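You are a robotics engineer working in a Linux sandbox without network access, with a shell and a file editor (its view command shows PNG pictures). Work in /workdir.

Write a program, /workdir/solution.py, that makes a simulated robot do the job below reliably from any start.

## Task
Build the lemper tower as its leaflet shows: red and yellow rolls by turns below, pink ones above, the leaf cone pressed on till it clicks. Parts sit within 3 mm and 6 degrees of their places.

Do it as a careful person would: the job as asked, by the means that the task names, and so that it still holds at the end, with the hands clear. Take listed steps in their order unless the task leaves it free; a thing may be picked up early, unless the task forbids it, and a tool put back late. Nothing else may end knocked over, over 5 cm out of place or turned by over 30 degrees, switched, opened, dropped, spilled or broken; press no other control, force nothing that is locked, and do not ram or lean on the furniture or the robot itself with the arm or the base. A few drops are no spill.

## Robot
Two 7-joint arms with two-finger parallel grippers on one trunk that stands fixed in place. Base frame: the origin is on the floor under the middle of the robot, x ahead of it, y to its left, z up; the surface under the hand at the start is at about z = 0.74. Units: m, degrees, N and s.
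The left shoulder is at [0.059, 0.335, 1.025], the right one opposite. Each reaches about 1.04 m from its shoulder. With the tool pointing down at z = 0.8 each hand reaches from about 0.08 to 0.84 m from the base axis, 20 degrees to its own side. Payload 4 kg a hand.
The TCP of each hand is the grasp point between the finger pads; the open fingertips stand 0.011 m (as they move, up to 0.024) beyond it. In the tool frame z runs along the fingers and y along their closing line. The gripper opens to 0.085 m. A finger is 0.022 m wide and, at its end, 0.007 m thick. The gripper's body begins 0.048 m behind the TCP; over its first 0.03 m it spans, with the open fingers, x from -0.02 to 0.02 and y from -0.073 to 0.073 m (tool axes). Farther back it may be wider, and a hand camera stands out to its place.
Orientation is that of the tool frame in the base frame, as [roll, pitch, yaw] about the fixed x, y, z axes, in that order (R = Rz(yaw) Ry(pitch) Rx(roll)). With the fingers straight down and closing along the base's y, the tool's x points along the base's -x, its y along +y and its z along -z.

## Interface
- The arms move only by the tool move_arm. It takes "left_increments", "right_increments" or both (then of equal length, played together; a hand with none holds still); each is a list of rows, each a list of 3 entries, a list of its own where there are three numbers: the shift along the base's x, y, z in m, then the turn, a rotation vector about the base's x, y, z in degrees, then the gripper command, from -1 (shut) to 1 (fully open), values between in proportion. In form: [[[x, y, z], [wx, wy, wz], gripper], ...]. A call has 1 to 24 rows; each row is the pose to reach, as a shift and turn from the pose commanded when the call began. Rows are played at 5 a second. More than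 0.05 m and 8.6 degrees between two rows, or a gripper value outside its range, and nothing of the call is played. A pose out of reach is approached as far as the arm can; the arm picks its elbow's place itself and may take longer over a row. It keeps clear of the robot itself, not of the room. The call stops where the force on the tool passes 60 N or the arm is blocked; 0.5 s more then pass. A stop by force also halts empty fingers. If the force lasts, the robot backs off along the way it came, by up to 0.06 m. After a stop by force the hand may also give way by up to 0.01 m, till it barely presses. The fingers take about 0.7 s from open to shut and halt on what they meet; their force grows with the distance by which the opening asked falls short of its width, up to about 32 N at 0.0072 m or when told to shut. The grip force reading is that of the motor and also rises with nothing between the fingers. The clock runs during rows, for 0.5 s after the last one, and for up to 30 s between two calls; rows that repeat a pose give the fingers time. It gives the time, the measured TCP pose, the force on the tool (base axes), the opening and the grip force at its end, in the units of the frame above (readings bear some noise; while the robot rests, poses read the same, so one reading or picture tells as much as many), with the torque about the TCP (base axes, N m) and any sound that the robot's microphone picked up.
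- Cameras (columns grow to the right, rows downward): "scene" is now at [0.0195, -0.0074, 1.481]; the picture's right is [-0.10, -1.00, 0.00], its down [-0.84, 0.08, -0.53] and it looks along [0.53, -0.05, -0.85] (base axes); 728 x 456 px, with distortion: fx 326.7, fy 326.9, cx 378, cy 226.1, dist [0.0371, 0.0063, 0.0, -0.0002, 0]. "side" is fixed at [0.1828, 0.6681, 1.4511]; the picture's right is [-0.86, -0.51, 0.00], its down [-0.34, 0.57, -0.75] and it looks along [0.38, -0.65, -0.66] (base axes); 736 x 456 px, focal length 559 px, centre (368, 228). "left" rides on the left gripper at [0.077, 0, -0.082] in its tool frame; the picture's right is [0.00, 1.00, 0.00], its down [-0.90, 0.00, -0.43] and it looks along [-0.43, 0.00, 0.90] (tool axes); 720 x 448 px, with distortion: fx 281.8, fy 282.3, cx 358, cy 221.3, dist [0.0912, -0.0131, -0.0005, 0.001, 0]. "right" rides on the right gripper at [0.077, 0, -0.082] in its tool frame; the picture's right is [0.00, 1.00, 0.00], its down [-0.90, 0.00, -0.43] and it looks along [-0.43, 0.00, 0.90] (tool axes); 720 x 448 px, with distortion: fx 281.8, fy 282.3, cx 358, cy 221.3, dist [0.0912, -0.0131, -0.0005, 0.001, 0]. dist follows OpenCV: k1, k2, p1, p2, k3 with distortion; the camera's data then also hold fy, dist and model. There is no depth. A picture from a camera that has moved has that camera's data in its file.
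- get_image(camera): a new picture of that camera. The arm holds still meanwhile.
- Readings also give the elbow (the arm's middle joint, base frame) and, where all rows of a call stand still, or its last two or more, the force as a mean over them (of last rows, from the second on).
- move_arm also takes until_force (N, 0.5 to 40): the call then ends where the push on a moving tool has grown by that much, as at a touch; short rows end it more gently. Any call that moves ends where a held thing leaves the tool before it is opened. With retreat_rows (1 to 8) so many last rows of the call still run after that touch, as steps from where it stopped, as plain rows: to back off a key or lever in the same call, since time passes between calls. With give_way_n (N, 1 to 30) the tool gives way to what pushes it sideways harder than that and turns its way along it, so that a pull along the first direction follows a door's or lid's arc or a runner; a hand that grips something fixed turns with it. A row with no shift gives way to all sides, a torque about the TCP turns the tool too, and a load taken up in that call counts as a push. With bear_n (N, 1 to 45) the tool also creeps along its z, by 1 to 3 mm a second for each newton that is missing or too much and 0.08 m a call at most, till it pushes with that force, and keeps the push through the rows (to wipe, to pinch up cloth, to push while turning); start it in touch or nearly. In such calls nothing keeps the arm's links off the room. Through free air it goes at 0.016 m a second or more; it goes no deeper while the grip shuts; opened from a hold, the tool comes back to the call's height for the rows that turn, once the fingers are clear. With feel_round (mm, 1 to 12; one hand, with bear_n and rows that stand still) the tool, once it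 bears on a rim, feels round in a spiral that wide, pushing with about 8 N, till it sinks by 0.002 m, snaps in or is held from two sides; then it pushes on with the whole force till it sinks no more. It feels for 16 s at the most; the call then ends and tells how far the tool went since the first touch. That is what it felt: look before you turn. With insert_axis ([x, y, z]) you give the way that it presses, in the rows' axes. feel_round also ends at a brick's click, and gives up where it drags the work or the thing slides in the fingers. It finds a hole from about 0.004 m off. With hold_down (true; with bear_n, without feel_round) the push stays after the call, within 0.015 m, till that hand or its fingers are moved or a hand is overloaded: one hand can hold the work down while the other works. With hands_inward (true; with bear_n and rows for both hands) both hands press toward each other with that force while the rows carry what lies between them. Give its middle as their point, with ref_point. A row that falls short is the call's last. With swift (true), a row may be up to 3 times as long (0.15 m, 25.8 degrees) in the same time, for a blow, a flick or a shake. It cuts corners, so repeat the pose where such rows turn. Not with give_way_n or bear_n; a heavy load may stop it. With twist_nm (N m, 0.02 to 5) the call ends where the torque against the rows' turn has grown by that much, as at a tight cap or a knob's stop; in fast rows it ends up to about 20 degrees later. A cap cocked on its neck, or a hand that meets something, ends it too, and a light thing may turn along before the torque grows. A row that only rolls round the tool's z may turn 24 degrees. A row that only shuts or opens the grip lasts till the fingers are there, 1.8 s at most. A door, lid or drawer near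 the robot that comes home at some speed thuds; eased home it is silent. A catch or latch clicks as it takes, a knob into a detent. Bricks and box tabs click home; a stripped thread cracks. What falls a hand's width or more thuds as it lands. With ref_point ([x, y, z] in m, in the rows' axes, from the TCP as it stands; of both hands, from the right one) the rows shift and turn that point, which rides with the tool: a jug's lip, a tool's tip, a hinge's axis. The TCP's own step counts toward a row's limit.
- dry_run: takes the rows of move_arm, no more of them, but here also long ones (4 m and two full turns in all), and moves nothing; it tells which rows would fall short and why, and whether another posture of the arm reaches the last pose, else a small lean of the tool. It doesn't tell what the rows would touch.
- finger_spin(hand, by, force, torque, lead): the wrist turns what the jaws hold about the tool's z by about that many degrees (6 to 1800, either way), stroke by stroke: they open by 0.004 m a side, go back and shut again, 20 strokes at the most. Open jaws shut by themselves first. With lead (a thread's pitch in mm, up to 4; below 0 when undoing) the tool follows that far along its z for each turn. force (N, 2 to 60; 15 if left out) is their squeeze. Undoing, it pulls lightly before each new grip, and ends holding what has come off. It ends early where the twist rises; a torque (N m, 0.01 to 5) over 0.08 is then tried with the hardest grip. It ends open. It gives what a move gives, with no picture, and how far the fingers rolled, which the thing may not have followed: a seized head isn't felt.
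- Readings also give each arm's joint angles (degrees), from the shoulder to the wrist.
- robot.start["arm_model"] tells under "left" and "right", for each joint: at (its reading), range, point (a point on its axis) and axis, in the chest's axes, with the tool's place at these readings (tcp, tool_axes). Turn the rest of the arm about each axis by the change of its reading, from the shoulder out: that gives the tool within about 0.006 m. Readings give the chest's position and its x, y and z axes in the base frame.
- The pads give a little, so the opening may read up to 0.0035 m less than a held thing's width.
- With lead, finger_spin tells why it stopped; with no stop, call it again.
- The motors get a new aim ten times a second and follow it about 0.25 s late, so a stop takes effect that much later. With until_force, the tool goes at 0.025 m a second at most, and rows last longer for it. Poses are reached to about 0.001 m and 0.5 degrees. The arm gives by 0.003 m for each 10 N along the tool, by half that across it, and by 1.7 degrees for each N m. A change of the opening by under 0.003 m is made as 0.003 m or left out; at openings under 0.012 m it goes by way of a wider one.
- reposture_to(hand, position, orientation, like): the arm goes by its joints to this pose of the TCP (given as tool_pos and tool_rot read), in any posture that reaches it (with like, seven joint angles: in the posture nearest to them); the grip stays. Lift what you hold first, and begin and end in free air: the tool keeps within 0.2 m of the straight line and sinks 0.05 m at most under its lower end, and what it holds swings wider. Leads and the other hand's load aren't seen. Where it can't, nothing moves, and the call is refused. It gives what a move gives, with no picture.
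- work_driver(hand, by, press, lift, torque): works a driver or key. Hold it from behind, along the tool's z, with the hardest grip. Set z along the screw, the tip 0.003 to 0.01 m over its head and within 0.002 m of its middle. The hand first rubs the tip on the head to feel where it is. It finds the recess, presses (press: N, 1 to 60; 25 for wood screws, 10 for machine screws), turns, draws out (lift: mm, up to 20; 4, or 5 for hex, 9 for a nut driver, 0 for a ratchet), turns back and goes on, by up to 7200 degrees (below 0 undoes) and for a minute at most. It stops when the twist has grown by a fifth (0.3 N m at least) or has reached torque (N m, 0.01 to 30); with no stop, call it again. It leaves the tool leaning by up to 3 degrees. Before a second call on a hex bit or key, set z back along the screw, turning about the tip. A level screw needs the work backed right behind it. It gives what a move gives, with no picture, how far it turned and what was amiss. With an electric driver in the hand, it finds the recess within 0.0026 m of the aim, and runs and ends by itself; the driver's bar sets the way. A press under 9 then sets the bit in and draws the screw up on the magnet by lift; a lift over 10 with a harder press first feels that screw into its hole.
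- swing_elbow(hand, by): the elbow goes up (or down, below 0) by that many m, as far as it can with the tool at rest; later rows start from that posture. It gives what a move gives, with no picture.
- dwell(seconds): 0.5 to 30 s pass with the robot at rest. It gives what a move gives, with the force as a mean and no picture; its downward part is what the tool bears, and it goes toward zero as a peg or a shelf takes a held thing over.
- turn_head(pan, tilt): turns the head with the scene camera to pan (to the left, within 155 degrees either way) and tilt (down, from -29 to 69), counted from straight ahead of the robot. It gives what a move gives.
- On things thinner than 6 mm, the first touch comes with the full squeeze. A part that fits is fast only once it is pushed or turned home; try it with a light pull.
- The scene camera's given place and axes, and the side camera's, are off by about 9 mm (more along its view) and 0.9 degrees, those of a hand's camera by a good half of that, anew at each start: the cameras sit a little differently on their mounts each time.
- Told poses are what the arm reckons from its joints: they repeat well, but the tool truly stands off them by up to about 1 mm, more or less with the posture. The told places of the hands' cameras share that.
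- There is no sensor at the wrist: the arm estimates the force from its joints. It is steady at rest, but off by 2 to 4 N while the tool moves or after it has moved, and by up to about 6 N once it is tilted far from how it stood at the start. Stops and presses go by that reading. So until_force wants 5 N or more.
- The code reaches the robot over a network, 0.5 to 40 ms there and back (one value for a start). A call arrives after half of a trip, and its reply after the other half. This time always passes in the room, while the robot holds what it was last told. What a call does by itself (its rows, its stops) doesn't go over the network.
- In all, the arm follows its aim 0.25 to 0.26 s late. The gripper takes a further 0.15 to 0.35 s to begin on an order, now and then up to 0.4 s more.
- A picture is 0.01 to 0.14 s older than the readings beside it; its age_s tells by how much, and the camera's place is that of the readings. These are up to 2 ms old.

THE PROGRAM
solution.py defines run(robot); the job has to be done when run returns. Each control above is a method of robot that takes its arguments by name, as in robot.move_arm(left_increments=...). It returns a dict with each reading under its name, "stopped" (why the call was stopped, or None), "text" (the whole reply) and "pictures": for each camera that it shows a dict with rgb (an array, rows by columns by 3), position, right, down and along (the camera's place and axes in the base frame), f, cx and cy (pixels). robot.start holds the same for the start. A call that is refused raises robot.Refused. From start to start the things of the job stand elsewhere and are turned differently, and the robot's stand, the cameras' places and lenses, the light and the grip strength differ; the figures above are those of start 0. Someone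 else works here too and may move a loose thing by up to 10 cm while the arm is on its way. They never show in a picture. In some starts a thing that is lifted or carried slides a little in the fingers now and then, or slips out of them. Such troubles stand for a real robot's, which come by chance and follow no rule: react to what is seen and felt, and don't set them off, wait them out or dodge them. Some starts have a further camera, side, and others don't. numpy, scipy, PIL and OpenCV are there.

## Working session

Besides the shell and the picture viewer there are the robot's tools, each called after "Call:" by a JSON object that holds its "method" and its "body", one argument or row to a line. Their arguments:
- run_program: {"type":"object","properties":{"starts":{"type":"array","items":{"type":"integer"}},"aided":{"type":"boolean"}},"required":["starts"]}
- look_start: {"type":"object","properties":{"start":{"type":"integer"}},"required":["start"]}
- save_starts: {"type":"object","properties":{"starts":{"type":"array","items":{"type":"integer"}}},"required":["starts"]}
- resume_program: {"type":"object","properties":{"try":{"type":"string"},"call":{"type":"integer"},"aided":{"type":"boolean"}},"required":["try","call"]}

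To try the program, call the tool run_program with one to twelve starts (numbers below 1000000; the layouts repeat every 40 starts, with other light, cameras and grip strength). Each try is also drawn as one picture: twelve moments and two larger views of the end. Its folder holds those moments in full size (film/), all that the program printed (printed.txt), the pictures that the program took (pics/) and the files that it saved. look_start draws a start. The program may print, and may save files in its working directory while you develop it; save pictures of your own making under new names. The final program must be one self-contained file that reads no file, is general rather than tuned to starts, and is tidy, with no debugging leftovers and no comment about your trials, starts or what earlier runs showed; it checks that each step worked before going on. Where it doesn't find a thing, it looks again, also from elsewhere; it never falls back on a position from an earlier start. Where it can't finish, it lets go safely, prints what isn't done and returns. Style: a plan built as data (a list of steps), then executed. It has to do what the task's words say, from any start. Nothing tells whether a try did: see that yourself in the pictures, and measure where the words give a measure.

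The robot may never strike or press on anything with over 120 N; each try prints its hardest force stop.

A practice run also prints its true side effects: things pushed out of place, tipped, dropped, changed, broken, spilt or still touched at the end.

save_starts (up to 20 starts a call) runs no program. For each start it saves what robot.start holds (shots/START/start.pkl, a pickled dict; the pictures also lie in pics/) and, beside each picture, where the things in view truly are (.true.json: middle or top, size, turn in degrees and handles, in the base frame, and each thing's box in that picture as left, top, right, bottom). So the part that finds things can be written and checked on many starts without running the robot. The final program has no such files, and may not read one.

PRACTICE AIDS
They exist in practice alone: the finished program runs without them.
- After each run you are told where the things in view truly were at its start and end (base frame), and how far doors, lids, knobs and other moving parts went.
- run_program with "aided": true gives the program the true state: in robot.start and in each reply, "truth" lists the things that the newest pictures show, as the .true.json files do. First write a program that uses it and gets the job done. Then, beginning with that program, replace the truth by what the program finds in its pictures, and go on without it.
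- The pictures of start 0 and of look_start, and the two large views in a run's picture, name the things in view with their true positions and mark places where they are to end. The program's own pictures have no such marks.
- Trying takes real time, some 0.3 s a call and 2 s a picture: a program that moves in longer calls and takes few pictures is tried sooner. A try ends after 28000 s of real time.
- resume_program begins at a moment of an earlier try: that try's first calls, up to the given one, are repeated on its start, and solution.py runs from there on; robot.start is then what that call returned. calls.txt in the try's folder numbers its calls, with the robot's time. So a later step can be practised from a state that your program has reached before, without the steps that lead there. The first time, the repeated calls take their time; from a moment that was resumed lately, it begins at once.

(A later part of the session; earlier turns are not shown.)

```bash
cd /workdir && cat src/70_place.py src/50_arm.py
```

```text
# ------------------------------------------------------------------- seeing and getting about

SURVEY = ((0.42, 0.02, 15), (0.39, 0.30, 22), (0.50, 0.50, 90), (0.62, 0.33, 180), (0.55, 0.30, 270))
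SURVEY_Z = 1.05
PARKING = (0.36, 0.68, 1.10)


def level(place):
    """The pose set flat on the board."""
    return pose((*place[:2, 3], BOARD_Z)) @ turn(Z, heading(place[:3, 0]))


class Workplace:
    """The arms, the working one first, and what their cameras have shown of the table and the parts."""

    def __init__(self, robot):
        self.arms = [Arm(robot, "left"), Arm(robot, "right")]
        shapes = (Base(), Tier(), Roll(RED), Roll(YELLOW), Roll(PINK), Cone(), Spacer())
        self.shapes = {shape.name: shape for shape in shapes}
        self.things, self.lost, self.terrain = [], [], None

    def named(self, name):
        return [thing for thing in self.things if thing.shape.name == name]

    def without(self, *things):
        return [thing for thing in self.things if thing not in things]

    def riders(self, tray):
        """The things that sit on the tray, and those that sit on them."""
        return [rider for thing in self.things if thing.on is tray for rider in (thing, *self.riders(thing))]

    def missing(self, shape):
        return shape.count - len(self.named(shape.name))

    def forget(self, thing):
        gone = [thing, *self.riders(thing)]
        self.things, self.lost = self.without(*gone), self.lost + gone

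    def use(self, arm):
        """Makes this the working arm, with the other one out of its way."""
        if arm is not self.arms[0]:
            self.park(self.arms[0])
            self.arms.reverse()

    def park(self, arm):
        parking = arm.upright(PARKING, 150)
        if distance(arm.aim, parking) > 0.02:
            self.travel(arm, parking)

    def travel(self, arm, target):
        """Takes the empty hand to the pose."""
        obstacles = Obstacles(self.terrain, self.things)
        hand = hand_body(*sorted((arm.grip, round(arm.opening, 3))))
        route = obstacles.approach(arm, target, hand)
        if route and route.hub is not None:
            if arm.aim[2, 3] < 1.02 or arm.aim[0, 3] > 0.56:
                ways = (obstacles.route(arm, arm.joints, arm.aim, hub, hand)
                        for hub in sorted(arm.hubs(), key=lambda hub: swing(hub, arm.aim)))
                arm.go(next((way.waypoints for way in ways if way), [raised(backed(arm.aim, 0.04), 1.02)]))
            arm.reposture(route.hub)
            route = obstacles.route(arm, arm.joints, arm.aim, target, hand)
        if route is None:
            raise Trouble(f"the {arm.side} hand has no way to {np.round(target[:3, 3], 2)}")
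        arm.go(route.waypoints)

    def viewpoints(self, arm, point, away):
        """Poses round the point from which the hand's camera can look at it, in the order of their yaws."""
        obstacles, poses = Obstacles(self.terrain, self.things), []
        bearing = heading(point - arm.kinematics.shoulder)
        for k, yaw in enumerate(range(30, 331, 30)):
            for pitch in np.roll((0, 15, -12), k):
                tool = gaze_at(point, bearing + yaw * arm.outward, pitch, away)
                if arm.kinematics.ease(tool) < 4 and obstacles.gap(tool, hand_body(OPEN, OPEN)) > 0.025:
                    poses.append(tool)
                    break
        return poses

    def tour(self, arm, poses):
        """The views from those of the poses that the hand can get to."""
        self.use(arm)
        arm.grip, views = OPEN, []
        rolls = [abs(arm.kinematics.best_posture(tool)[6] - arm.joints[6]) for tool in poses]
        for target in poses[::-1] if rolls[-1:] < rolls[:1] else poses:
            try:
                self.travel(arm, target)
                views.append(arm.look())
            except Trouble as trouble:
                print(f"A view is left out: {trouble}.")
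        return views

    def examine(self, point, away, count, arms=None):
        """Views of the point from so many sides, by the first arm that can take them."""
        choices = [(arm, self.viewpoints(arm, point, away)) for arm in arms or self.arms]
        arm, poses = max(choices, key=lambda choice: min(len(choice[1]), 6))
        picks = np.unique((np.linspace(0, 1, 2 * count + 1)[1::2] * len(poses)).astype(int))
        return self.tour(arm, [poses[k] for k in picks] if poses else [])

    def calibrate(self, arm, views):
        """Learns from the base's fences how the hand's camera sits on its mount; returns the views taken."""
        shape = self.shapes["base"]
        for view in sorted(views, key=lambda v: abs(v.on_level(v.centre, BOARD_Z)[0, 1])):
            for base in search(shape, [view], [], 1, EVEN_FLOOR):
                base.pose = level(base.pose)
                self.things = [base]
                close = self.examine(base.pose[:3, 3] + shape.floor * Z, 0.29, 5, [arm])
                if len(close) < 3:
                    continue
                base.pose, _ = fit([base], close, (0.02, 0.02, 0.001, 0.3, 0.3, 5),
                                   reaches=(14, 11, 8, 6, 4, 3, 2, 2, 1.5, 1.5), camera=arm.camera)
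                if min(fit([base], [v], (0.001,) * 3 + (0.2,) * 3, reaches=(2,))[1] for v in close) > 0.55:
                    arm.calibrated = True
                    return close
                arm.camera.mount = np.eye(4)
        raise Trouble(f"the {arm.side} hand's camera has not found the base")

    def survey(self):
        """Looks the whole table over with both hands."""
        views = []
        self.park(self.arms[1])
        for arm in list(self.arms):
            own = self.tour(arm, [arm.upright((x, y, SURVEY_Z), yaw) for x, y, yaw in SURVEY])
            views += own
            if not arm.calibrated:
                self.terrain = Terrain(views)
                views += self.calibrate(arm, own)
        self.terrain = Terrain(views)
        self.review(views, self.shapes.values())
        self.terrain.measure(views, self.things)

    def floor(self):
        """The height at which a part may lie in each cell of the grid."""
        floor = np.where(self.terrain.area, self.terrain.support, np.nan)
        for tray in self.named("base") + self.named("upper tier"):
            floor[footprints([tray], 0)] = tray.pose[2, 3] + tray.shape.floor + 0.002
        return floor

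    def review(self, views, shapes=()):
        """Forgets the loose things that the views show to be gone, and seeks them and these shapes."""
        shapes = set(shapes)
        for thing in [t for t in self.things if views and t.on is None and not self.riders(t)]:
            others = self.without(thing)
            shown, worth = best_views(thing.shape, thing.pose, views, others, 3)
            if worth > 0.6 and agreement(thing.shape, thing.pose, shown, others)[0] < 0.42:
                self.forget(thing)
                shapes.add(thing.shape)
        for shape in self.shapes.values():
            if shape in shapes and self.missing(shape) and views:
                self.things += [Thing(shape, self.terrain.rested(shape, thing.pose))
                                for thing in search(shape, views, self.things, self.missing(shape), self.floor())]
        self.lost = [thing for thing in self.lost if self.missing(thing.shape)]

    def seek(self, shape, guesses):
        """Looks for a missing part: round the place where it was, at the guessed poses, and then everywhere."""
        missing = self.missing(shape)
        for lost in [thing for thing in self.lost if thing.shape is shape][:1]:
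            self.lost.remove(lost)
            views = self.examine(np.r_[lost.middle[:2], 0.79], 0.32, 3)
            self.review(views, [shape, *(thing.shape for thing in self.lost)])
            if guesses and self.missing(shape) >= missing:
                place, merit = max((refine(shape, guess, views, self.things) for guess in guesses), key=lambda f: f[1])
                self.things += [Thing(shape, place)] * (merit > shape.sure)
        if self.missing(shape) >= missing > 0:
            self.survey()
        if self.missing(shape) >= missing > 0:
            raise Trouble(f"the {shape.name} is not to be seen")

    def carry_along(self, tray, place):
        """Gives a tray a new pose, and with it all that sits on it."""
        change = place @ inverse(tray.pose)
        for thing in (tray, *self.riders(tray)):
            thing.pose = change @ thing.pose

    def follow_tray(self, tray, views):
        """Brings the tower's pose up to date from one of its trays; false if that is not seen where it was."""
        base = tray.on or tray
        self.carry_along(base, level(base.pose))
        rolls = [thing for thing in self.things if thing.on is tray and thing.shape.soft]
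        place, share = fit([tray, *rolls], views, (0.004, 0.004, 0.001, 0.3, 0.3, 3), others=self.things)
        if share > 0.45:
            self.carry_along(tray, tray.pose @ turn(Z, heading((inverse(tray.pose) @ place)[:3, 0])))
            self.carry_along(base, place @ inverse(tray.pose) @ base.pose)
        return share > 0.45


# -------------------------------------------------------------------------------------- arms

LENS = np.array([0.077, 0, -0.082])
GAZE = np.array([-0.4315, 0, 0.9021])
SWIVELS = np.arange(-45, 76, 10.0)
OPEN, HUB = 0.085, (0.44, 0.36, 1.13)


def between(start, end, share):
    step = turn(rotvec(start, end), share)[:3, :3]
    return pose(start[:3, 3] + share * (end[:3, 3] - start[:3, 3]), step @ start[:3, :3])


def crossings(start, end):
    """Two rows of poses on the straight line from pose to pose: the tool rolls one way round, or the other."""
    a, b = start[:3, 2], end[:3, 2]
    lean = unit(np.cross(a, b)) * angle(a, b)
    roll = heading((inverse(turn(lean, 1) @ start) @ end)[:3, 0])
    for total in (roll, roll - np.copysign(360, roll)):
        shares = np.linspace(0, 1, 2 + int(max(distance(start, end) / 0.015, (abs(total) + angle(a, b)) / 6)))
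        yield [pose(start[:3, 3] + s * (end[:3, 3] - start[:3, 3]),
                    (turn(lean, s) @ start @ turn(Z, s * total))[:3, :3]) for s in shares]


def subdivide(start, waypoints, step, degrees):
    """Poses along the straight legs through the waypoints, no farther apart than step and degrees."""
    poses = []
    for end in waypoints:
        count = int(np.ceil(max(distance(start, end) / step, swing(start, end) / degrees, 0.01)))
        poses += [between(start, end, k / count) for k in range(1, count + 1)]
        start = end
    return poses


def zyz(matrices):
    """The z, y, z angles of rotations, with a positive middle one."""
    m = matrices
    return np.degrees(np.stack([np.arctan2(m[:, 1, 2], m[:, 0, 2]), np.arccos(np.clip(m[:, 2, 2], -1, 1)),
                                np.arctan2(m[:, 2, 1], -m[:, 2, 0])], 1))


class Kinematics:
    """One arm's joints: which postures reach a pose, and how a straight move changes them."""

    def __init__(self, start, side):
        model = start["arm_model"][side]
        chest = pose(start["chest position"], np.array(start["chest axes"]).T)
        self.rest, self.limits = np.array(model["at"]), np.array(model["range"])
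        self.points = apply(chest, model["point"])
        self.axes = unit(np.array(model["axis"]) @ chest[:3, :3].T)
        self.tool = chest @ pose(model["tcp"], np.array(model["tool_axes"]).T)
        self.outward = 1 if side == "left" else -1
        tool, points, axes = self.forward(np.zeros(7))
        self.shoulder = np.r_[points[0, :2], points[1, 2]]
        self.upper, self.fore, self.hand = np.diff([points[1, 2], points[3, 2], points[5, 2], tool[2, 3]])
        self.signs = np.sign(axes.sum(1))
        self.upright = tool[:3, :3]

    def forward(self, joints):
        """The tool's pose, and the joints' points and axes."""
        chain, points, axes = np.eye(4), [], []
        for point, axis, change in zip(self.points, self.axes, joints - self.rest):
            points.append(chain[:3, :3] @ point + chain[:3, 3])
            axes.append(chain[:3, :3] @ axis)
            link = turn(axis, change)
            link[:3, 3] = point - link[:3, :3] @ point
            chain = chain @ link
        return chain @ self.tool, np.array(points), np.array(axes)

    def postures(self, tool):
        """Near enough, the joints for this pose at each of the elbow's swivels; none if too far."""
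        line = tool[:3, 3] - self.hand * tool[:3, 2] - self.shoulder
        span = np.linalg.norm(line)
        cosine = (self.upper ** 2 + span ** 2 - self.fore ** 2) / (2 * self.upper * span)
        if cosine >= 1:
            return np.zeros((0, 7))
        out = unit(np.cross(Z, line))
        swivel = np.radians(SWIVELS)[:, None] * self.outward
        lift = np.cos(swivel) * np.cross(line / span, out) + np.sin(swivel) * out
        upper = cosine * line / span + np.sqrt(1 - cosine ** 2) * lift
        fore = unit(line - self.upper * upper)
        hinge = unit(np.cross(upper, fore)) * self.signs[3]
        first, second = (np.stack([np.cross(hinge, link), hinge, link], -1) for link in (upper, fore))
        bend = np.degrees(np.arccos((upper * fore).sum(1))) * self.signs[3]
        shoulder, wrist = zyz(first), zyz(second.transpose(0, 2, 1) @ tool[:3, :3] @ self.upright.T)
        for angles, sign in ((shoulder, self.signs[1]), (wrist, self.signs[5])):
            if sign < 0:
                angles[:] = angles * (1, -1, 1) + (180, 0, 180)
        return wrap(np.c_[shoulder, bend, wrist] * self.signs)

    def strain(self, joints):
        """How awkward postures are: about 1 is fine, 10 or more will not do."""
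        margin = np.minimum(joints - self.limits[:, 0], self.limits[:, 1] - joints)
        near_limit = (np.maximum(0, 1 - margin / [30, 30, 30, 22, 30, 18, 25]) ** 2).sum(-1)
        low_elbow = np.maximum(0, np.abs(joints[..., 1]) - 65) / 20
        wrist_in_line = np.maximum(0, 1 - np.abs(joints[..., 5]) / 25)
        askew = (joints[..., 2] + 30) / 75
        return 16 * near_limit + low_elbow ** 2 + 12 * wrist_in_line ** 2 + askew ** 2

    def ease(self, tool):
        """The least strain with which the pose is reached."""
        return float(self.strain(self.postures(tool)).min(initial=np.inf))

    def best_posture(self, tool):
        postures = self.postures(tool)
        return postures[np.argmin(self.strain(postures))]

    def follow(self, joints, waypoints):
        """The worst strain and the last posture of a straight move through the waypoints."""
        joints, worst = np.array(joints, float), 0.0
        tool, points, axes = self.forward(joints)
        for aim in subdivide(tool, waypoints, 0.06, 15):
            for _ in range(6):
                gap = np.r_[aim[:3, 3] - tool[:3, 3], 0.3 * np.radians(rotvec(tool, aim))]
                if np.abs(gap).max() < 0.001:
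                    break
                slopes = np.r_[np.cross(axes, tool[:3, 3] - points).T, 0.3 * axes.T]
                joints += np.degrees(slopes.T @ np.linalg.solve(slopes @ slopes.T + 2e-5 * np.eye(6), gap))
                tool, points, axes = self.forward(joints)
            else:
                return np.inf, joints
            worst = max(worst, float(self.strain(joints)))
            if worst > 30:
                return np.inf, joints
        return worst, joints


class Arm:
    """One arm with its gripper and its camera. aim is the pose that it was last told."""

    def __init__(self, robot, side):
        self.robot, self.side = robot, side
        self.kinematics, self.camera = Kinematics(robot.start, side), Camera()
        self.outward = self.kinematics.outward
        self.grip, self.calibrated, self.heard = OPEN, False, ""
        self.take(robot.start)
        self.aim = self.tool

    def take(self, reply):
        """Keeps the readings of a reply."""
        def reading(name):
            return np.array(reply[f"{self.side}_{name}"], float)
        self.heard += str(reply.get("heard", ""))
        self.tool = pose(reading("tool_pos"), Rotation.from_euler("xyz", reading("tool_rot"), True).as_matrix())
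        self.joints, self.force = reading("joint angles"), reading("force")
        self.opening, self.squeeze = float(reading("opening")), float(reading("grip_force"))

    def play(self, poses, **options):
        """One call of move_arm; returns why it ended early, or None."""
        grip = float(np.clip(2 * self.grip / OPEN - 1, -1, 1))
        rows = [[(p[:3, 3] - self.aim[:3, 3]).tolist(), rotvec(self.aim, p).tolist(), grip] for p in poses]
        reply = self.robot.move_arm(**{f"{self.side}_increments": rows}, **options)
        self.take(reply)
        stopped = reply["stopped"]
        if not stopped and (distance(self.tool, poses[-1]) > 0.006 or swing(self.tool, poses[-1]) > 3):
            stopped = "it fell short of the pose"
        self.aim = self.tool if stopped else between(poses[-1], self.tool, 0.3)
        return stopped

    def move(self, waypoints, step=0.04, **options):
        """Goes straight through the waypoints; returns why it was stopped, or None."""
        poses = [self.aim] + subdivide(self.aim, waypoints, step, 7.5)
        poses = [between(poses[0], poses[1], 0.35), *poses[1:-1], between(poses[-2], poses[-1], 0.7), poses[-1], poses[-1]]
        while poses:
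            count = int(np.ceil(len(poses) / np.ceil(len(poses) / 22)))
            stopped = self.play(poses[:count], **options)
            if stopped:
                return stopped
            poses = poses[count:]
        return None

    def go(self, waypoints, **options):
        """Like move, for a way that has to be free."""
        stopped = self.move(waypoints, **options)
        if stopped:
            raise Trouble(f"the {self.side} arm was stopped: {stopped}")

    def feel(self, target, force):
        """Goes slowly to the pose; false if something stops the hand before it."""
        resting = self.force
        for _ in range(4):
            before = self.tool
            stopped = self.move([target], step=0.01, until_force=force)
            if not stopped:
                return True
            if ("force" not in stopped or np.linalg.norm(self.force - resting) > force - 1
                    or distance(before, self.tool) < 0.002 or distance(self.tool, target) < 0.004):
                break
        return distance(self.tool, target) < 0.002

    def press(self, force, rows, **options):
        """Bears straight down with the force."""
        self.play([self.aim] * rows, bear_n=force, insert_axis=[0, 0, -1], **options)
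        self.aim = self.tool

        """Moves the fingers, and waits till they have come to rest."""
        self.grip = opening
        for _ in range(8):
            gap, squeeze = self.opening, self.squeeze
            stopped = self.play([self.aim] * 3)
            steady = abs(self.opening - gap) < 0.0003 and abs(self.squeeze - squeeze) < 0.6
            if not stopped and (steady or abs(self.opening - opening) < 0.002):
                break

    def holds(self, width):
        return 0.7 < self.opening / width < 1.2 and self.squeeze > 1.0

    def reposture(self, target):
        """Goes by its joints to the pose, in the posture that suits it best."""
        angles = Rotation.from_matrix(target[:3, :3]).as_euler("xyz", degrees=True)
        try:
            self.take(self.robot.reposture_to(
                hand=self.side, position=target[:3, 3].tolist(), orientation=angles.tolist(),
                like=self.kinematics.best_posture(target).tolist()))
        except self.robot.Refused as refusal:
            raise Trouble(f"the {self.side} arm cannot change its posture: {refusal}")
        self.aim = self.tool

    def upright(self, position, yaw):
        """A pose with the fingers down; position and yaw are the left arm's, and mirrored for the right."""
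        return shifted(turn(Z, yaw * self.outward) @ DOWN, np.multiply(position, (1, self.outward, 1)))

    def hubs(self):
        """Poses in free air at which the arm may change its posture."""
        return [self.upright(HUB, yaw) for yaw in range(60, 301, 60)]

    def look(self):
        picture = self.robot.get_image(camera=self.side)["pictures"][self.side]
        return View(picture, self.camera, self.tool, self.opening)


def obliqueness(tool):
    """How far the hand's camera looks from straight down."""
    return angle(tool[:3, :3] @ GAZE, -Z)


def gaze_at(point, yaw, pitch, away):
    """The tool's pose for a look at the point from that far away; at pitch 25 it is straight down."""
    tool = turn(Z, yaw) @ turn(Y, pitch) @ DOWN
    return shifted(tool, point - tool[:3, :3] @ (LENS + away * GAZE))
```

```bash
cd /workdir && cat src/45_find.py src/60_plan.py
```

```text
# ------------------------------------------------------------------------------ finding parts

CELL = 0.005
GRID = np.stack(np.meshgrid(*(np.arange(a, b, CELL) for a, b in WORK_AREA), [0], indexing="ij"), -1)[:, :, 0]
EVEN_FLOOR = np.full(GRID.shape[:2], BOARD_Z)
LOOSE = (0.008, 0.008, 0.005, 12, 12, 15)
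LIKELY, SURE = 0.36, 0.5


def showing(shape, place, view, others):
    """The share of the shape that the view shows, times its scale there in pixels a millimetre."""
    weights = shape.visible(apply(inverse(place), view.eye))
    seen = view.sees(apply(place, shape.skin.points[weights > 0]), others)
    share = (weights[weights > 0] * seen).sum() / weights.sum()
    return share, view.focal[0] / np.linalg.norm(view.eye - place[:3, 3]) / 1000


def best_views(shape, place, views, others, count):
    """Up to so many views that show the shape well and from different sides, and their joint worth."""
    worth = np.array([share ** 2 * scale * (share > 0.3 and scale > 0.45)
                      for share, scale in (showing(shape, place, view, others) for view in views)])
    rays = unit(np.array([view.eye for view in views]) - place[:3, 3])
    chosen, left = [], worth.copy()
    while len(chosen) < count and left.max() > 0:
        chosen.append(int(np.argmax(left)))
        left *= 0.4 + 0.6 * ramp(np.linalg.norm(rays - rays[chosen[-1]], axis=1), 0.1, 0.6)
        left[chosen] = 0
    return [views[k] for k in chosen], worth[chosen].sum()


def agreement(shape, place, views, others, shifts=np.zeros((1, 3))):
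    """How well the views' colours match the shape's at this place, for each of the shifts."""
    hits, area = np.zeros((len(shifts), len(COLOURS))), np.full(len(COLOURS), 1e-9)
    for view in views:
        weights = shape.visible(apply(inverse(place), view.eye))
        keep = np.flatnonzero(weights)
        keep = keep[view.sees(apply(place, shape.skin.points[keep]), others)]
        points, colours = apply(place, shape.skin.points[keep]), shape.skin.colours[keep]
        moves = view.project(place[:3, 3] + shifts) - view.project(place[:3, 3])
        shares = np.eye(len(COLOURS))[colours] * weights[keep, None] / np.linalg.norm(view.eye - place[:3, 3])
        hits += view.colour(view.project(points) + moves[:, None], colours) @ shares
        area += shares.sum(0)
    return (hits / np.sqrt(area)).sum(1) / np.sqrt(area).sum()


def refine(shape, guess, views, others, give=LOOSE):
    """The fitted pose and its merit, from 0 to 1."""
    place, share = fit([Thing(shape, guess)], views, give, others=others)
    return shape.square(place), float(np.sqrt(share) * agreement(shape, place, views, others)[0])


def band_match(roll, place, views, others):
    """How well the views show the band as broken by the diamond on top and by the gap below, from 0 to 1."""
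    points, normals, banded = roll.band_spots
    hits = total = 1e-6
    for view in views:
        weights = np.maximum(facing(apply(inverse(place), view.eye), points, normals) - 0.2, 0)
        weights = weights * view.sees(apply(place, points), others)
        hits += weights @ (1 - np.abs(view.colour(view.project(apply(place, points)), roll.cue) - banded))
        total += weights.sum()
    return hits / total


def recognise(shape, guess, views, others, give=LOOSE):
    """Like refine, but also tries the other sides that a roll may have up."""
    if not isinstance(shape, Roll):
        return refine(shape, guess, views, others, give)
    fits = [refine(shape, guess @ flip, views, others, give) for flip in shape.rests[:4]]
    scores = [merit ** 0.5 * band_match(shape, place, views, others) ** 2 for place, merit in fits]
    return fits[np.argmax(np.multiply(scores, (1.08, 1, 1, 1)))]


def in_hand(shape, inside, view):
    """A held thing's pose in the tool frame, or None. It was last at inside, but may have slid or swung."""
    shape, fits = shape.pressed(inside[1, :3], view.opening), []
    for x, z, degrees in product((0, -0.007, 0.007, -0.014, 0.014), (0, 0.007, 0.014, 0.021), (0, -15, 15)):
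        guess = Thing(shape, view.tool @ pose(x * X + z * Z) @ turn(Y, degrees) @ inside)
        place, share = fit([guess], [view], (0.005, 0.001, 0.004, 0.7, 8, 1.5), view.tool, reaches=(10, 7, 5, 3, 2, 1.5))
        merit = share * agreement(shape, place, [view], [])[0] ** 0.5 * (0.9 if fits else 1) * (0.85 if degrees else 1)
        fits.append((merit, share, inverse(view.tool) @ place))
        if fits[0][1] > 0.6:
            break
    _, share, place = max(fits, key=lambda f: f[0])
    return place if share > 0.35 else None


def lying(shape, rest, point):
    """The pose in which the shape lies in this rest with its cue over the point."""
    corners = apply(rest, shape.corners)
    cue = apply(rest, shape.skin.points[shape.skin.colours == shape.cue].mean(0))
    return shifted(rest, (*(point[:2] - cue[:2]), point[2] - corners[:, 2].min()))


def scan(shape, rest, point, views, others):
    """The best of the poses in one rest, turned and shifted about the point."""
    span, step, degrees = shape.scan
    shifts = np.array(list(product(*[np.arange(-span, span + 1e-6, step)] * 2, [0])))
    upright = rest[2, 2] > 0.99 and shape.round
    best = (-1, None)
    for yaw in [0] if upright else np.arange(0, shape.period, degrees):
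        place = lying(shape, turn(Z, yaw) @ rest, point)
        scores = agreement(shape, place, views, others, shifts)
        best = max(best, (scores.max(), shifted(place, shifts[np.argmax(scores)])), key=lambda b: b[0])
    return best


def samples(views, points, colours, others=()):
    """For each view, how much the points look like each colour; nan where it shows the hand or a thing."""
    layers = np.full((len(colours), len(views), len(points)), np.nan, np.float32)
    for k, view in enumerate(views):
        seen = np.flatnonzero(np.linalg.norm(points - view.eye, axis=1) < 0.7)
        seen = seen[view.sees(points[seen])]
        column, row = np.rint(view.project(points[seen])).astype(int).T
        free = ~view.cover(others)[row, column]
        layers[:, k, seen[free]] = view.maps[row[free], column[free]][:, colours].T / 255
    return layers


def top_view(views, level, colours, others=()):
    points = (GRID + np.multiply.outer(level, Z)).reshape(-1, 3)
    return samples(views, points, colours, others).reshape(len(colours), -1, *GRID.shape[:2])


def average(layers):
    return np.nansum(layers, 0) / (np.isfinite(layers).sum(0) + 0.3)


def grown(mask, margin):
    """The cells within the margin of the mask."""
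    return ndimage.distance_transform_edt(~mask) * CELL <= margin if mask.any() else mask


def footprints(things, margin):
    """The grid's cells that lie under the things, or within the margin of them."""
    covered = np.zeros(GRID.shape[:2], np.uint8)
    for thing in things:
        cells = (apply(thing.pose, thing.shape.corners)[:, :2] - GRID[0, 0, :2]) / CELL
        cv2.fillConvexPoly(covered, cv2.convexHull(np.rint(cells[:, ::-1] * 16).astype(np.int32)), 1, shift=4)
    return grown(covered > 0, margin)


def seeds(shape, views, others, floor):
    """A map of where the shape's cue shows over the floor, apart from the things that are known."""
    others = [thing for thing in others if shape.cue == BAMBOO or not isinstance(thing.shape, Tray)]
    hints, area = np.zeros(floor.shape), np.isfinite(floor) & ~footprints(others, 0.005)
    for level in shape.levels:
        cue = average(ramp(top_view(views, np.nan_to_num(floor) + level, [shape.cue], others)[0], 0.55, 0.95))
        hints = np.maximum(hints, ndimage.gaussian_filter(cue * area, shape.blob / CELL) * area)
    return hints


def identify(shape, point, views, others):
    """The pose and merit of the best match of the shape near a point that it may lie on."""
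    middle = lying(shape, shape.rests[0], point)
    views, worth = best_views(shape, middle, views, others, 5)
    if not views:
        return middle, 0.0
    found = sorted((scan(shape, rest, point, views[:3], others) for rest in shape.rests), key=lambda f: -f[0])
    fits = [refine(shape, place, views, others) for score, place in found if score > max(0.35, 0.7 * found[0][0])]
    place, merit = max(fits, key=lambda f: f[1], default=(middle, 0.0))
    if merit > 0.8 * LIKELY:
        place, merit = recognise(shape, place, views, others)
    return place, merit * min(1, np.sqrt(worth * shape.size / 0.045))


def search(shape, views, others, wanted, floor):
    """Up to so many new things of this shape; floor tells the height at which each cell may bear one."""
    hints, found = seeds(shape, views, others, floor), []
    for _ in range(wanted + 7):
        cell = np.unravel_index(np.argmax(hints), hints.shape)
        if hints[cell] < 0.06 or sum(merit > SURE for merit, _ in found) == wanted:
            break
        known = [*others, *(thing for _, thing in found)]
        place, merit = identify(shape, GRID[cell] + floor[cell] * Z, views, known)
        thing = Thing(shape, place)
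        hints[np.linalg.norm(GRID - GRID[cell], axis=-1) < 2.5 * shape.blob] = 0
        if merit > LIKELY and all(np.linalg.norm(thing.middle - other.middle) > 0.025 for other in known):
            found.append((merit, thing))
            hints[footprints([thing], 0.012)] = 0
    return [thing for _, thing in sorted(found, key=lambda f: -f[0])[:wanted]]

# ---------------------------------------------------------------------------- planning moves

Body = namedtuple("Body", "boxes points")
Hold = namedtuple("Hold", "cost place tool")
Move = namedtuple("Move", "cost arm grip pick put final")
Route = namedtuple("Route", "strain joints waypoints hub", defaults=[None])
LEAST_GAP, TRAVEL_GAP, SAG, STANDOFF, ROBOT_FRONT = 0.002, 0.016, 0.015, 0.06, 0.17
MOST_STRAIN, STAGING_COST, MOST_OBLIQUE = 11, 7, 47


@lru_cache(None)
def hand_body(closed, opened):
    """The room that the hand takes while it goes from one opening to the other."""
    a, b = gripper_boxes(closed), gripper_boxes(opened)
    boxes = np.stack([np.minimum(a[:, 0], b[:, 0]), np.maximum(a[:, 1], b[:, 1])], 1)
    return Body(boxes, np.concatenate([box_points(*box, 0.008 if k < 4 else 0.02) for k, box in enumerate(boxes)]))


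@lru_cache(None)
def load_body(shape):
    return Body(np.array([(shape.corners.min(0), shape.corners.max(0))]), shape.solid[::3])


def backed(tool, by):
    return tool @ pose(-by * Z)


def raised(place, z):
    return shifted(place, max(0, z - place[2, 3]) * Z)


def taut(heights):
    """The places along a row of heights on which a string rests that is pulled tight over them."""
    rests = [0]
    while rests[-1] < len(heights) - 1:
        ahead = heights[rests[-1] + 1:] - heights[rests[-1]]
        rests.append(rests[-1] + 1 + int(np.argmax(ahead / np.arange(1, len(ahead) + 1))))
    return rests


class Obstacles:
    """The terrain and the things that a hand and its load have to keep clear of."""

    def __init__(self, terrain, things):
        self.ground = terrain.heights if terrain else EVEN_FLOOR
        self.points = np.concatenate([np.zeros((0, 3))] + [apply(t.pose, t.shape.solid) for t in things])

    @cached_property
    def skyline(self):
        """The height that a passing hand keeps above each cell; it would also clear a roll that is not known."""
        heights = np.maximum(self.ground, BOARD_Z + 0.036)
        np.maximum.at(heights, cells_at(self.points), self.points[:, 2])
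        return ndimage.maximum_filter(heights, 1 + 2 * round(TRAVEL_GAP / CELL)) + TRAVEL_GAP

    def gap(self, place, body):
        """The body's distance from the nearest obstacle, up to 0.03."""
        points = apply(place, body.points)
        gap = min(0.03, (points[:, 2] - self.ground[cells_at(points)]).min(), points[:, 0].min() - ROBOT_FRONT)
        if gap > 0:
            near = self.points[self.points[:, 2] > points[:, 2].min() - gap]
            near = apply(inverse(place), near)
            near = near[((near > body.boxes[:, 0].min(0) - gap) & (near < body.boxes[:, 1].max(0) + gap)).all(1)]
            outside = np.maximum(np.maximum(body.boxes[:, :1] - near, near - body.boxes[:, 1:]), 0)
            gap = np.sqrt((outside ** 2).sum(-1).min(initial=gap ** 2))
        return gap

    def clear(self, start, end, hand, margin=LEAST_GAP / 2):
        return all(self.gap(tool, hand) >= margin for tool in subdivide(start, [end], 0.015, 10))

    def route(self, arm, joints, start, end, hand, load=np.zeros((0, 3)), most_strain=MOST_STRAIN):
        """A low way up, across and down that is clear and suits the arm, or None; load are points in the hand."""
        for poses in crossings(start, end):
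            points = np.array([apply(tool, np.r_[hand.points, load]) for tool in poses])
            points[:, len(hand.points):, 2] -= SAG
            lifts = (self.skyline[cells_at(points)] - points[..., 2]).max(1)
            heights = np.maximum(lifts, 0) + [tool[2, 3] for tool in poses]
            rests = taut(heights)
            stops = sorted({*rests, *range(0, len(poses), 8)})
            waypoints = [raised(poses[k], np.interp(k, rests, heights[rests])) for k in stops] + [end]
            if points[..., 0].min() > min(ROBOT_FRONT, points[0, :, 0].min() - 0.005):
                strain, last = arm.kinematics.follow(joints, waypoints)
                if (strain < max(most_strain, arm.kinematics.strain(joints) + 1) and self.clear(*waypoints[-2:], hand)
                        and self.clear(start, waypoints[0], hand, min(LEAST_GAP / 2, self.gap(start, hand) - 0.0005))):
                    return Route(strain, last, waypoints)
        return None

    def approach(self, arm, target, hand):
        """The empty hand's way to the pose: from where it is or, if that strains the arm, from a hub."""
        kinematics = arm.kinematics
        direct = self.route(arm, arm.joints, arm.aim, target, hand)
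        if direct and kinematics.strain(direct.joints) < kinematics.ease(target) + 2.5:
            return direct
        for hub in sorted(arm.hubs(), key=lambda hub: swing(hub, target))[:3]:
            route = self.route(arm, kinematics.best_posture(hub), hub, target, hand)
            if route and (not direct or kinematics.strain(route.joints) < kinematics.strain(direct.joints) - 1):
                return route._replace(hub=hub)
        return direct


class Planner:
    """Finds how to bring one thing to a goal: in one move, or by way of free spots on the table."""

    def __init__(self, arms, terrain, thing, others):
        self.arms, self.terrain, self.thing, self.others = arms, terrain, thing, others
        self.shape, self.obstacles = thing.shape, Obstacles(terrain, others)

    def holds(self, place, most_oblique=90):
        """For each arm and grip, the best way to hold the thing as it lies at this place."""
        best = {}
        for twin, (k, grip) in product(self.shape.twins, enumerate(self.shape.grips)):
            tool = place @ twin @ grip.tool
            if tool[2, 2] > -0.4 or abs(tool[2, 1]) > 0.45 or obliqueness(tool) > most_oblique:
                continue
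            gap = self.obstacles.gap(tool, hand_body(grip.width, grip.opening))
            if gap < LEAST_GAP:
                continue
            cost = grip.cost + (0.005 / gap) ** 2 + 6 * (1 + tool[2, 2]) + 8 * tool[2, 1] ** 2
            cost += 2 * ramp(obliqueness(tool), 35, 85)
            for rank, arm in enumerate(self.arms):
                strain = arm.kinematics.ease(tool)
                if strain < MOST_STRAIN - 3 and cost + strain + rank < best.get((arm, k), (np.inf,))[0]:
                    best[arm, k] = Hold(cost + strain + rank, place @ twin, tool)
        return best

    def spots(self, near):
        """A few free, level spots, well away from the table's edge."""
        terrain = self.terrain
        room = ndimage.distance_transform_edt(~(terrain.taken | footprints(self.others, 0))) * CELL
        level = ~grown(terrain.board, 0.05) | ~grown(~terrain.board, 0.05)
        usable = level & (room > self.shape.size + 0.01) & ~grown(~terrain.table, 0.048)
        worth = np.minimum(room, 0.10) - 0.12 * np.linalg.norm(GRID[..., :2] - near[:2], axis=-1)
        worth -= 0.3 * np.maximum(0, np.abs(GRID[..., 0] - 0.45) - 0.1)
        for _ in range(4):
            if usable.any():
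                cell = np.unravel_index(np.argmax(np.where(usable, worth, -np.inf)), worth.shape)
                usable &= np.linalg.norm(GRID - GRID[cell], axis=-1) > 0.13
                yield GRID[cell] + terrain.support[cell] * Z

    def stages(self, near):
        """The poses in which the thing may be put down for a while."""
        for spot, rest in product(self.spots(near), self.shape.rests[:self.shape.steady]):
            upright = rest[2, 2] > 0.99 and self.shape.round
            for yaw in [0] if upright else np.arange(0, self.shape.period, 30):
                yield lying(self.shape, turn(Z, yaw) @ rest, spot)

    def moves(self, goal, patient):
        """The first moves of the ways to the goal, or to any free spot, the best ones first.

        Unless patient, only the easy moves that lead straight to the goal.
        """
        here, there = self.holds(self.thing.pose), {} if goal is None else self.holds(goal, MOST_OBLIQUE)
        direct = [Move(here[key].cost + there[key].cost, key[0], self.shape.grips[key[1]], here[key], there[key], True)
                  for key in here if key in there]
        if not patient or not here or not (there or goal is None):
            return sorted((move for move in direct if move.cost < 10), key=lambda move: move.cost)
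        near = self.thing.middle if goal is None else (self.thing.middle + goal[:3, 3]) / 2
        stages = [self.holds(place) for place in self.stages(near)]
        to_go, values = {key: hold.cost for key, hold in there.items()}, np.zeros(len(stages))
        for _ in range(3 if there else 0):
            values = [STAGING_COST + min((hold.cost + to_go.get(key, np.inf) for key, hold in stage.items()),
                                         default=np.inf) for stage in stages]
            for stage, value in zip(stages, values):
                for key, hold in stage.items():
                    to_go[key] = min(to_go.get(key, np.inf), hold.cost + value)
        staged = [Move(here[key].cost + hold.cost + value, key[0], self.shape.grips[key[1]], here[key], hold, False)
                  for stage, value in zip(stages, values) if value < np.inf
                  for key, hold in stage.items() if key in here]
        return sorted(staged + [move for move in direct if move.cost >= 10], key=lambda move: move.cost)[:60]

    def carry(self, arm, joints, start, end, grip, inside, rise, most_strain=MOST_STRAIN):
        """The way for the held thing from one tool pose to rise above another, or None."""
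        hand, entry = hand_body(grip.width, grip.width), shifted(end, rise * Z)
        load = apply(inside, load_body(self.shape).points)
        route = self.obstacles.route(arm, joints, start, entry, hand, load, most_strain)
        if route and self.obstacles.clear(entry, end, hand):
            if arm.kinematics.follow(route.joints, [end, backed(end, STANDOFF)])[0] < most_strain:
                return route
        return None

    def works(self, move, rise):
        """Whether the hand gets in, across and out again."""
        arm, grip, pick, put = move.arm, move.grip, move.pick.tool, move.put.tool
        hand = hand_body(grip.opening, grip.opening)
        if not all(self.obstacles.clear(tool, backed(tool, STANDOFF), hand, LEAST_GAP) for tool in (pick, put)):
            return False
        route = self.obstacles.approach(arm, backed(pick, STANDOFF), hand)
        if route is None:
            return False
        strain, joints = arm.kinematics.follow(route.joints, [pick])
        return strain < MOST_STRAIN and bool(self.carry(arm, joints, pick, put, grip, inverse(grip.tool), rise))
```

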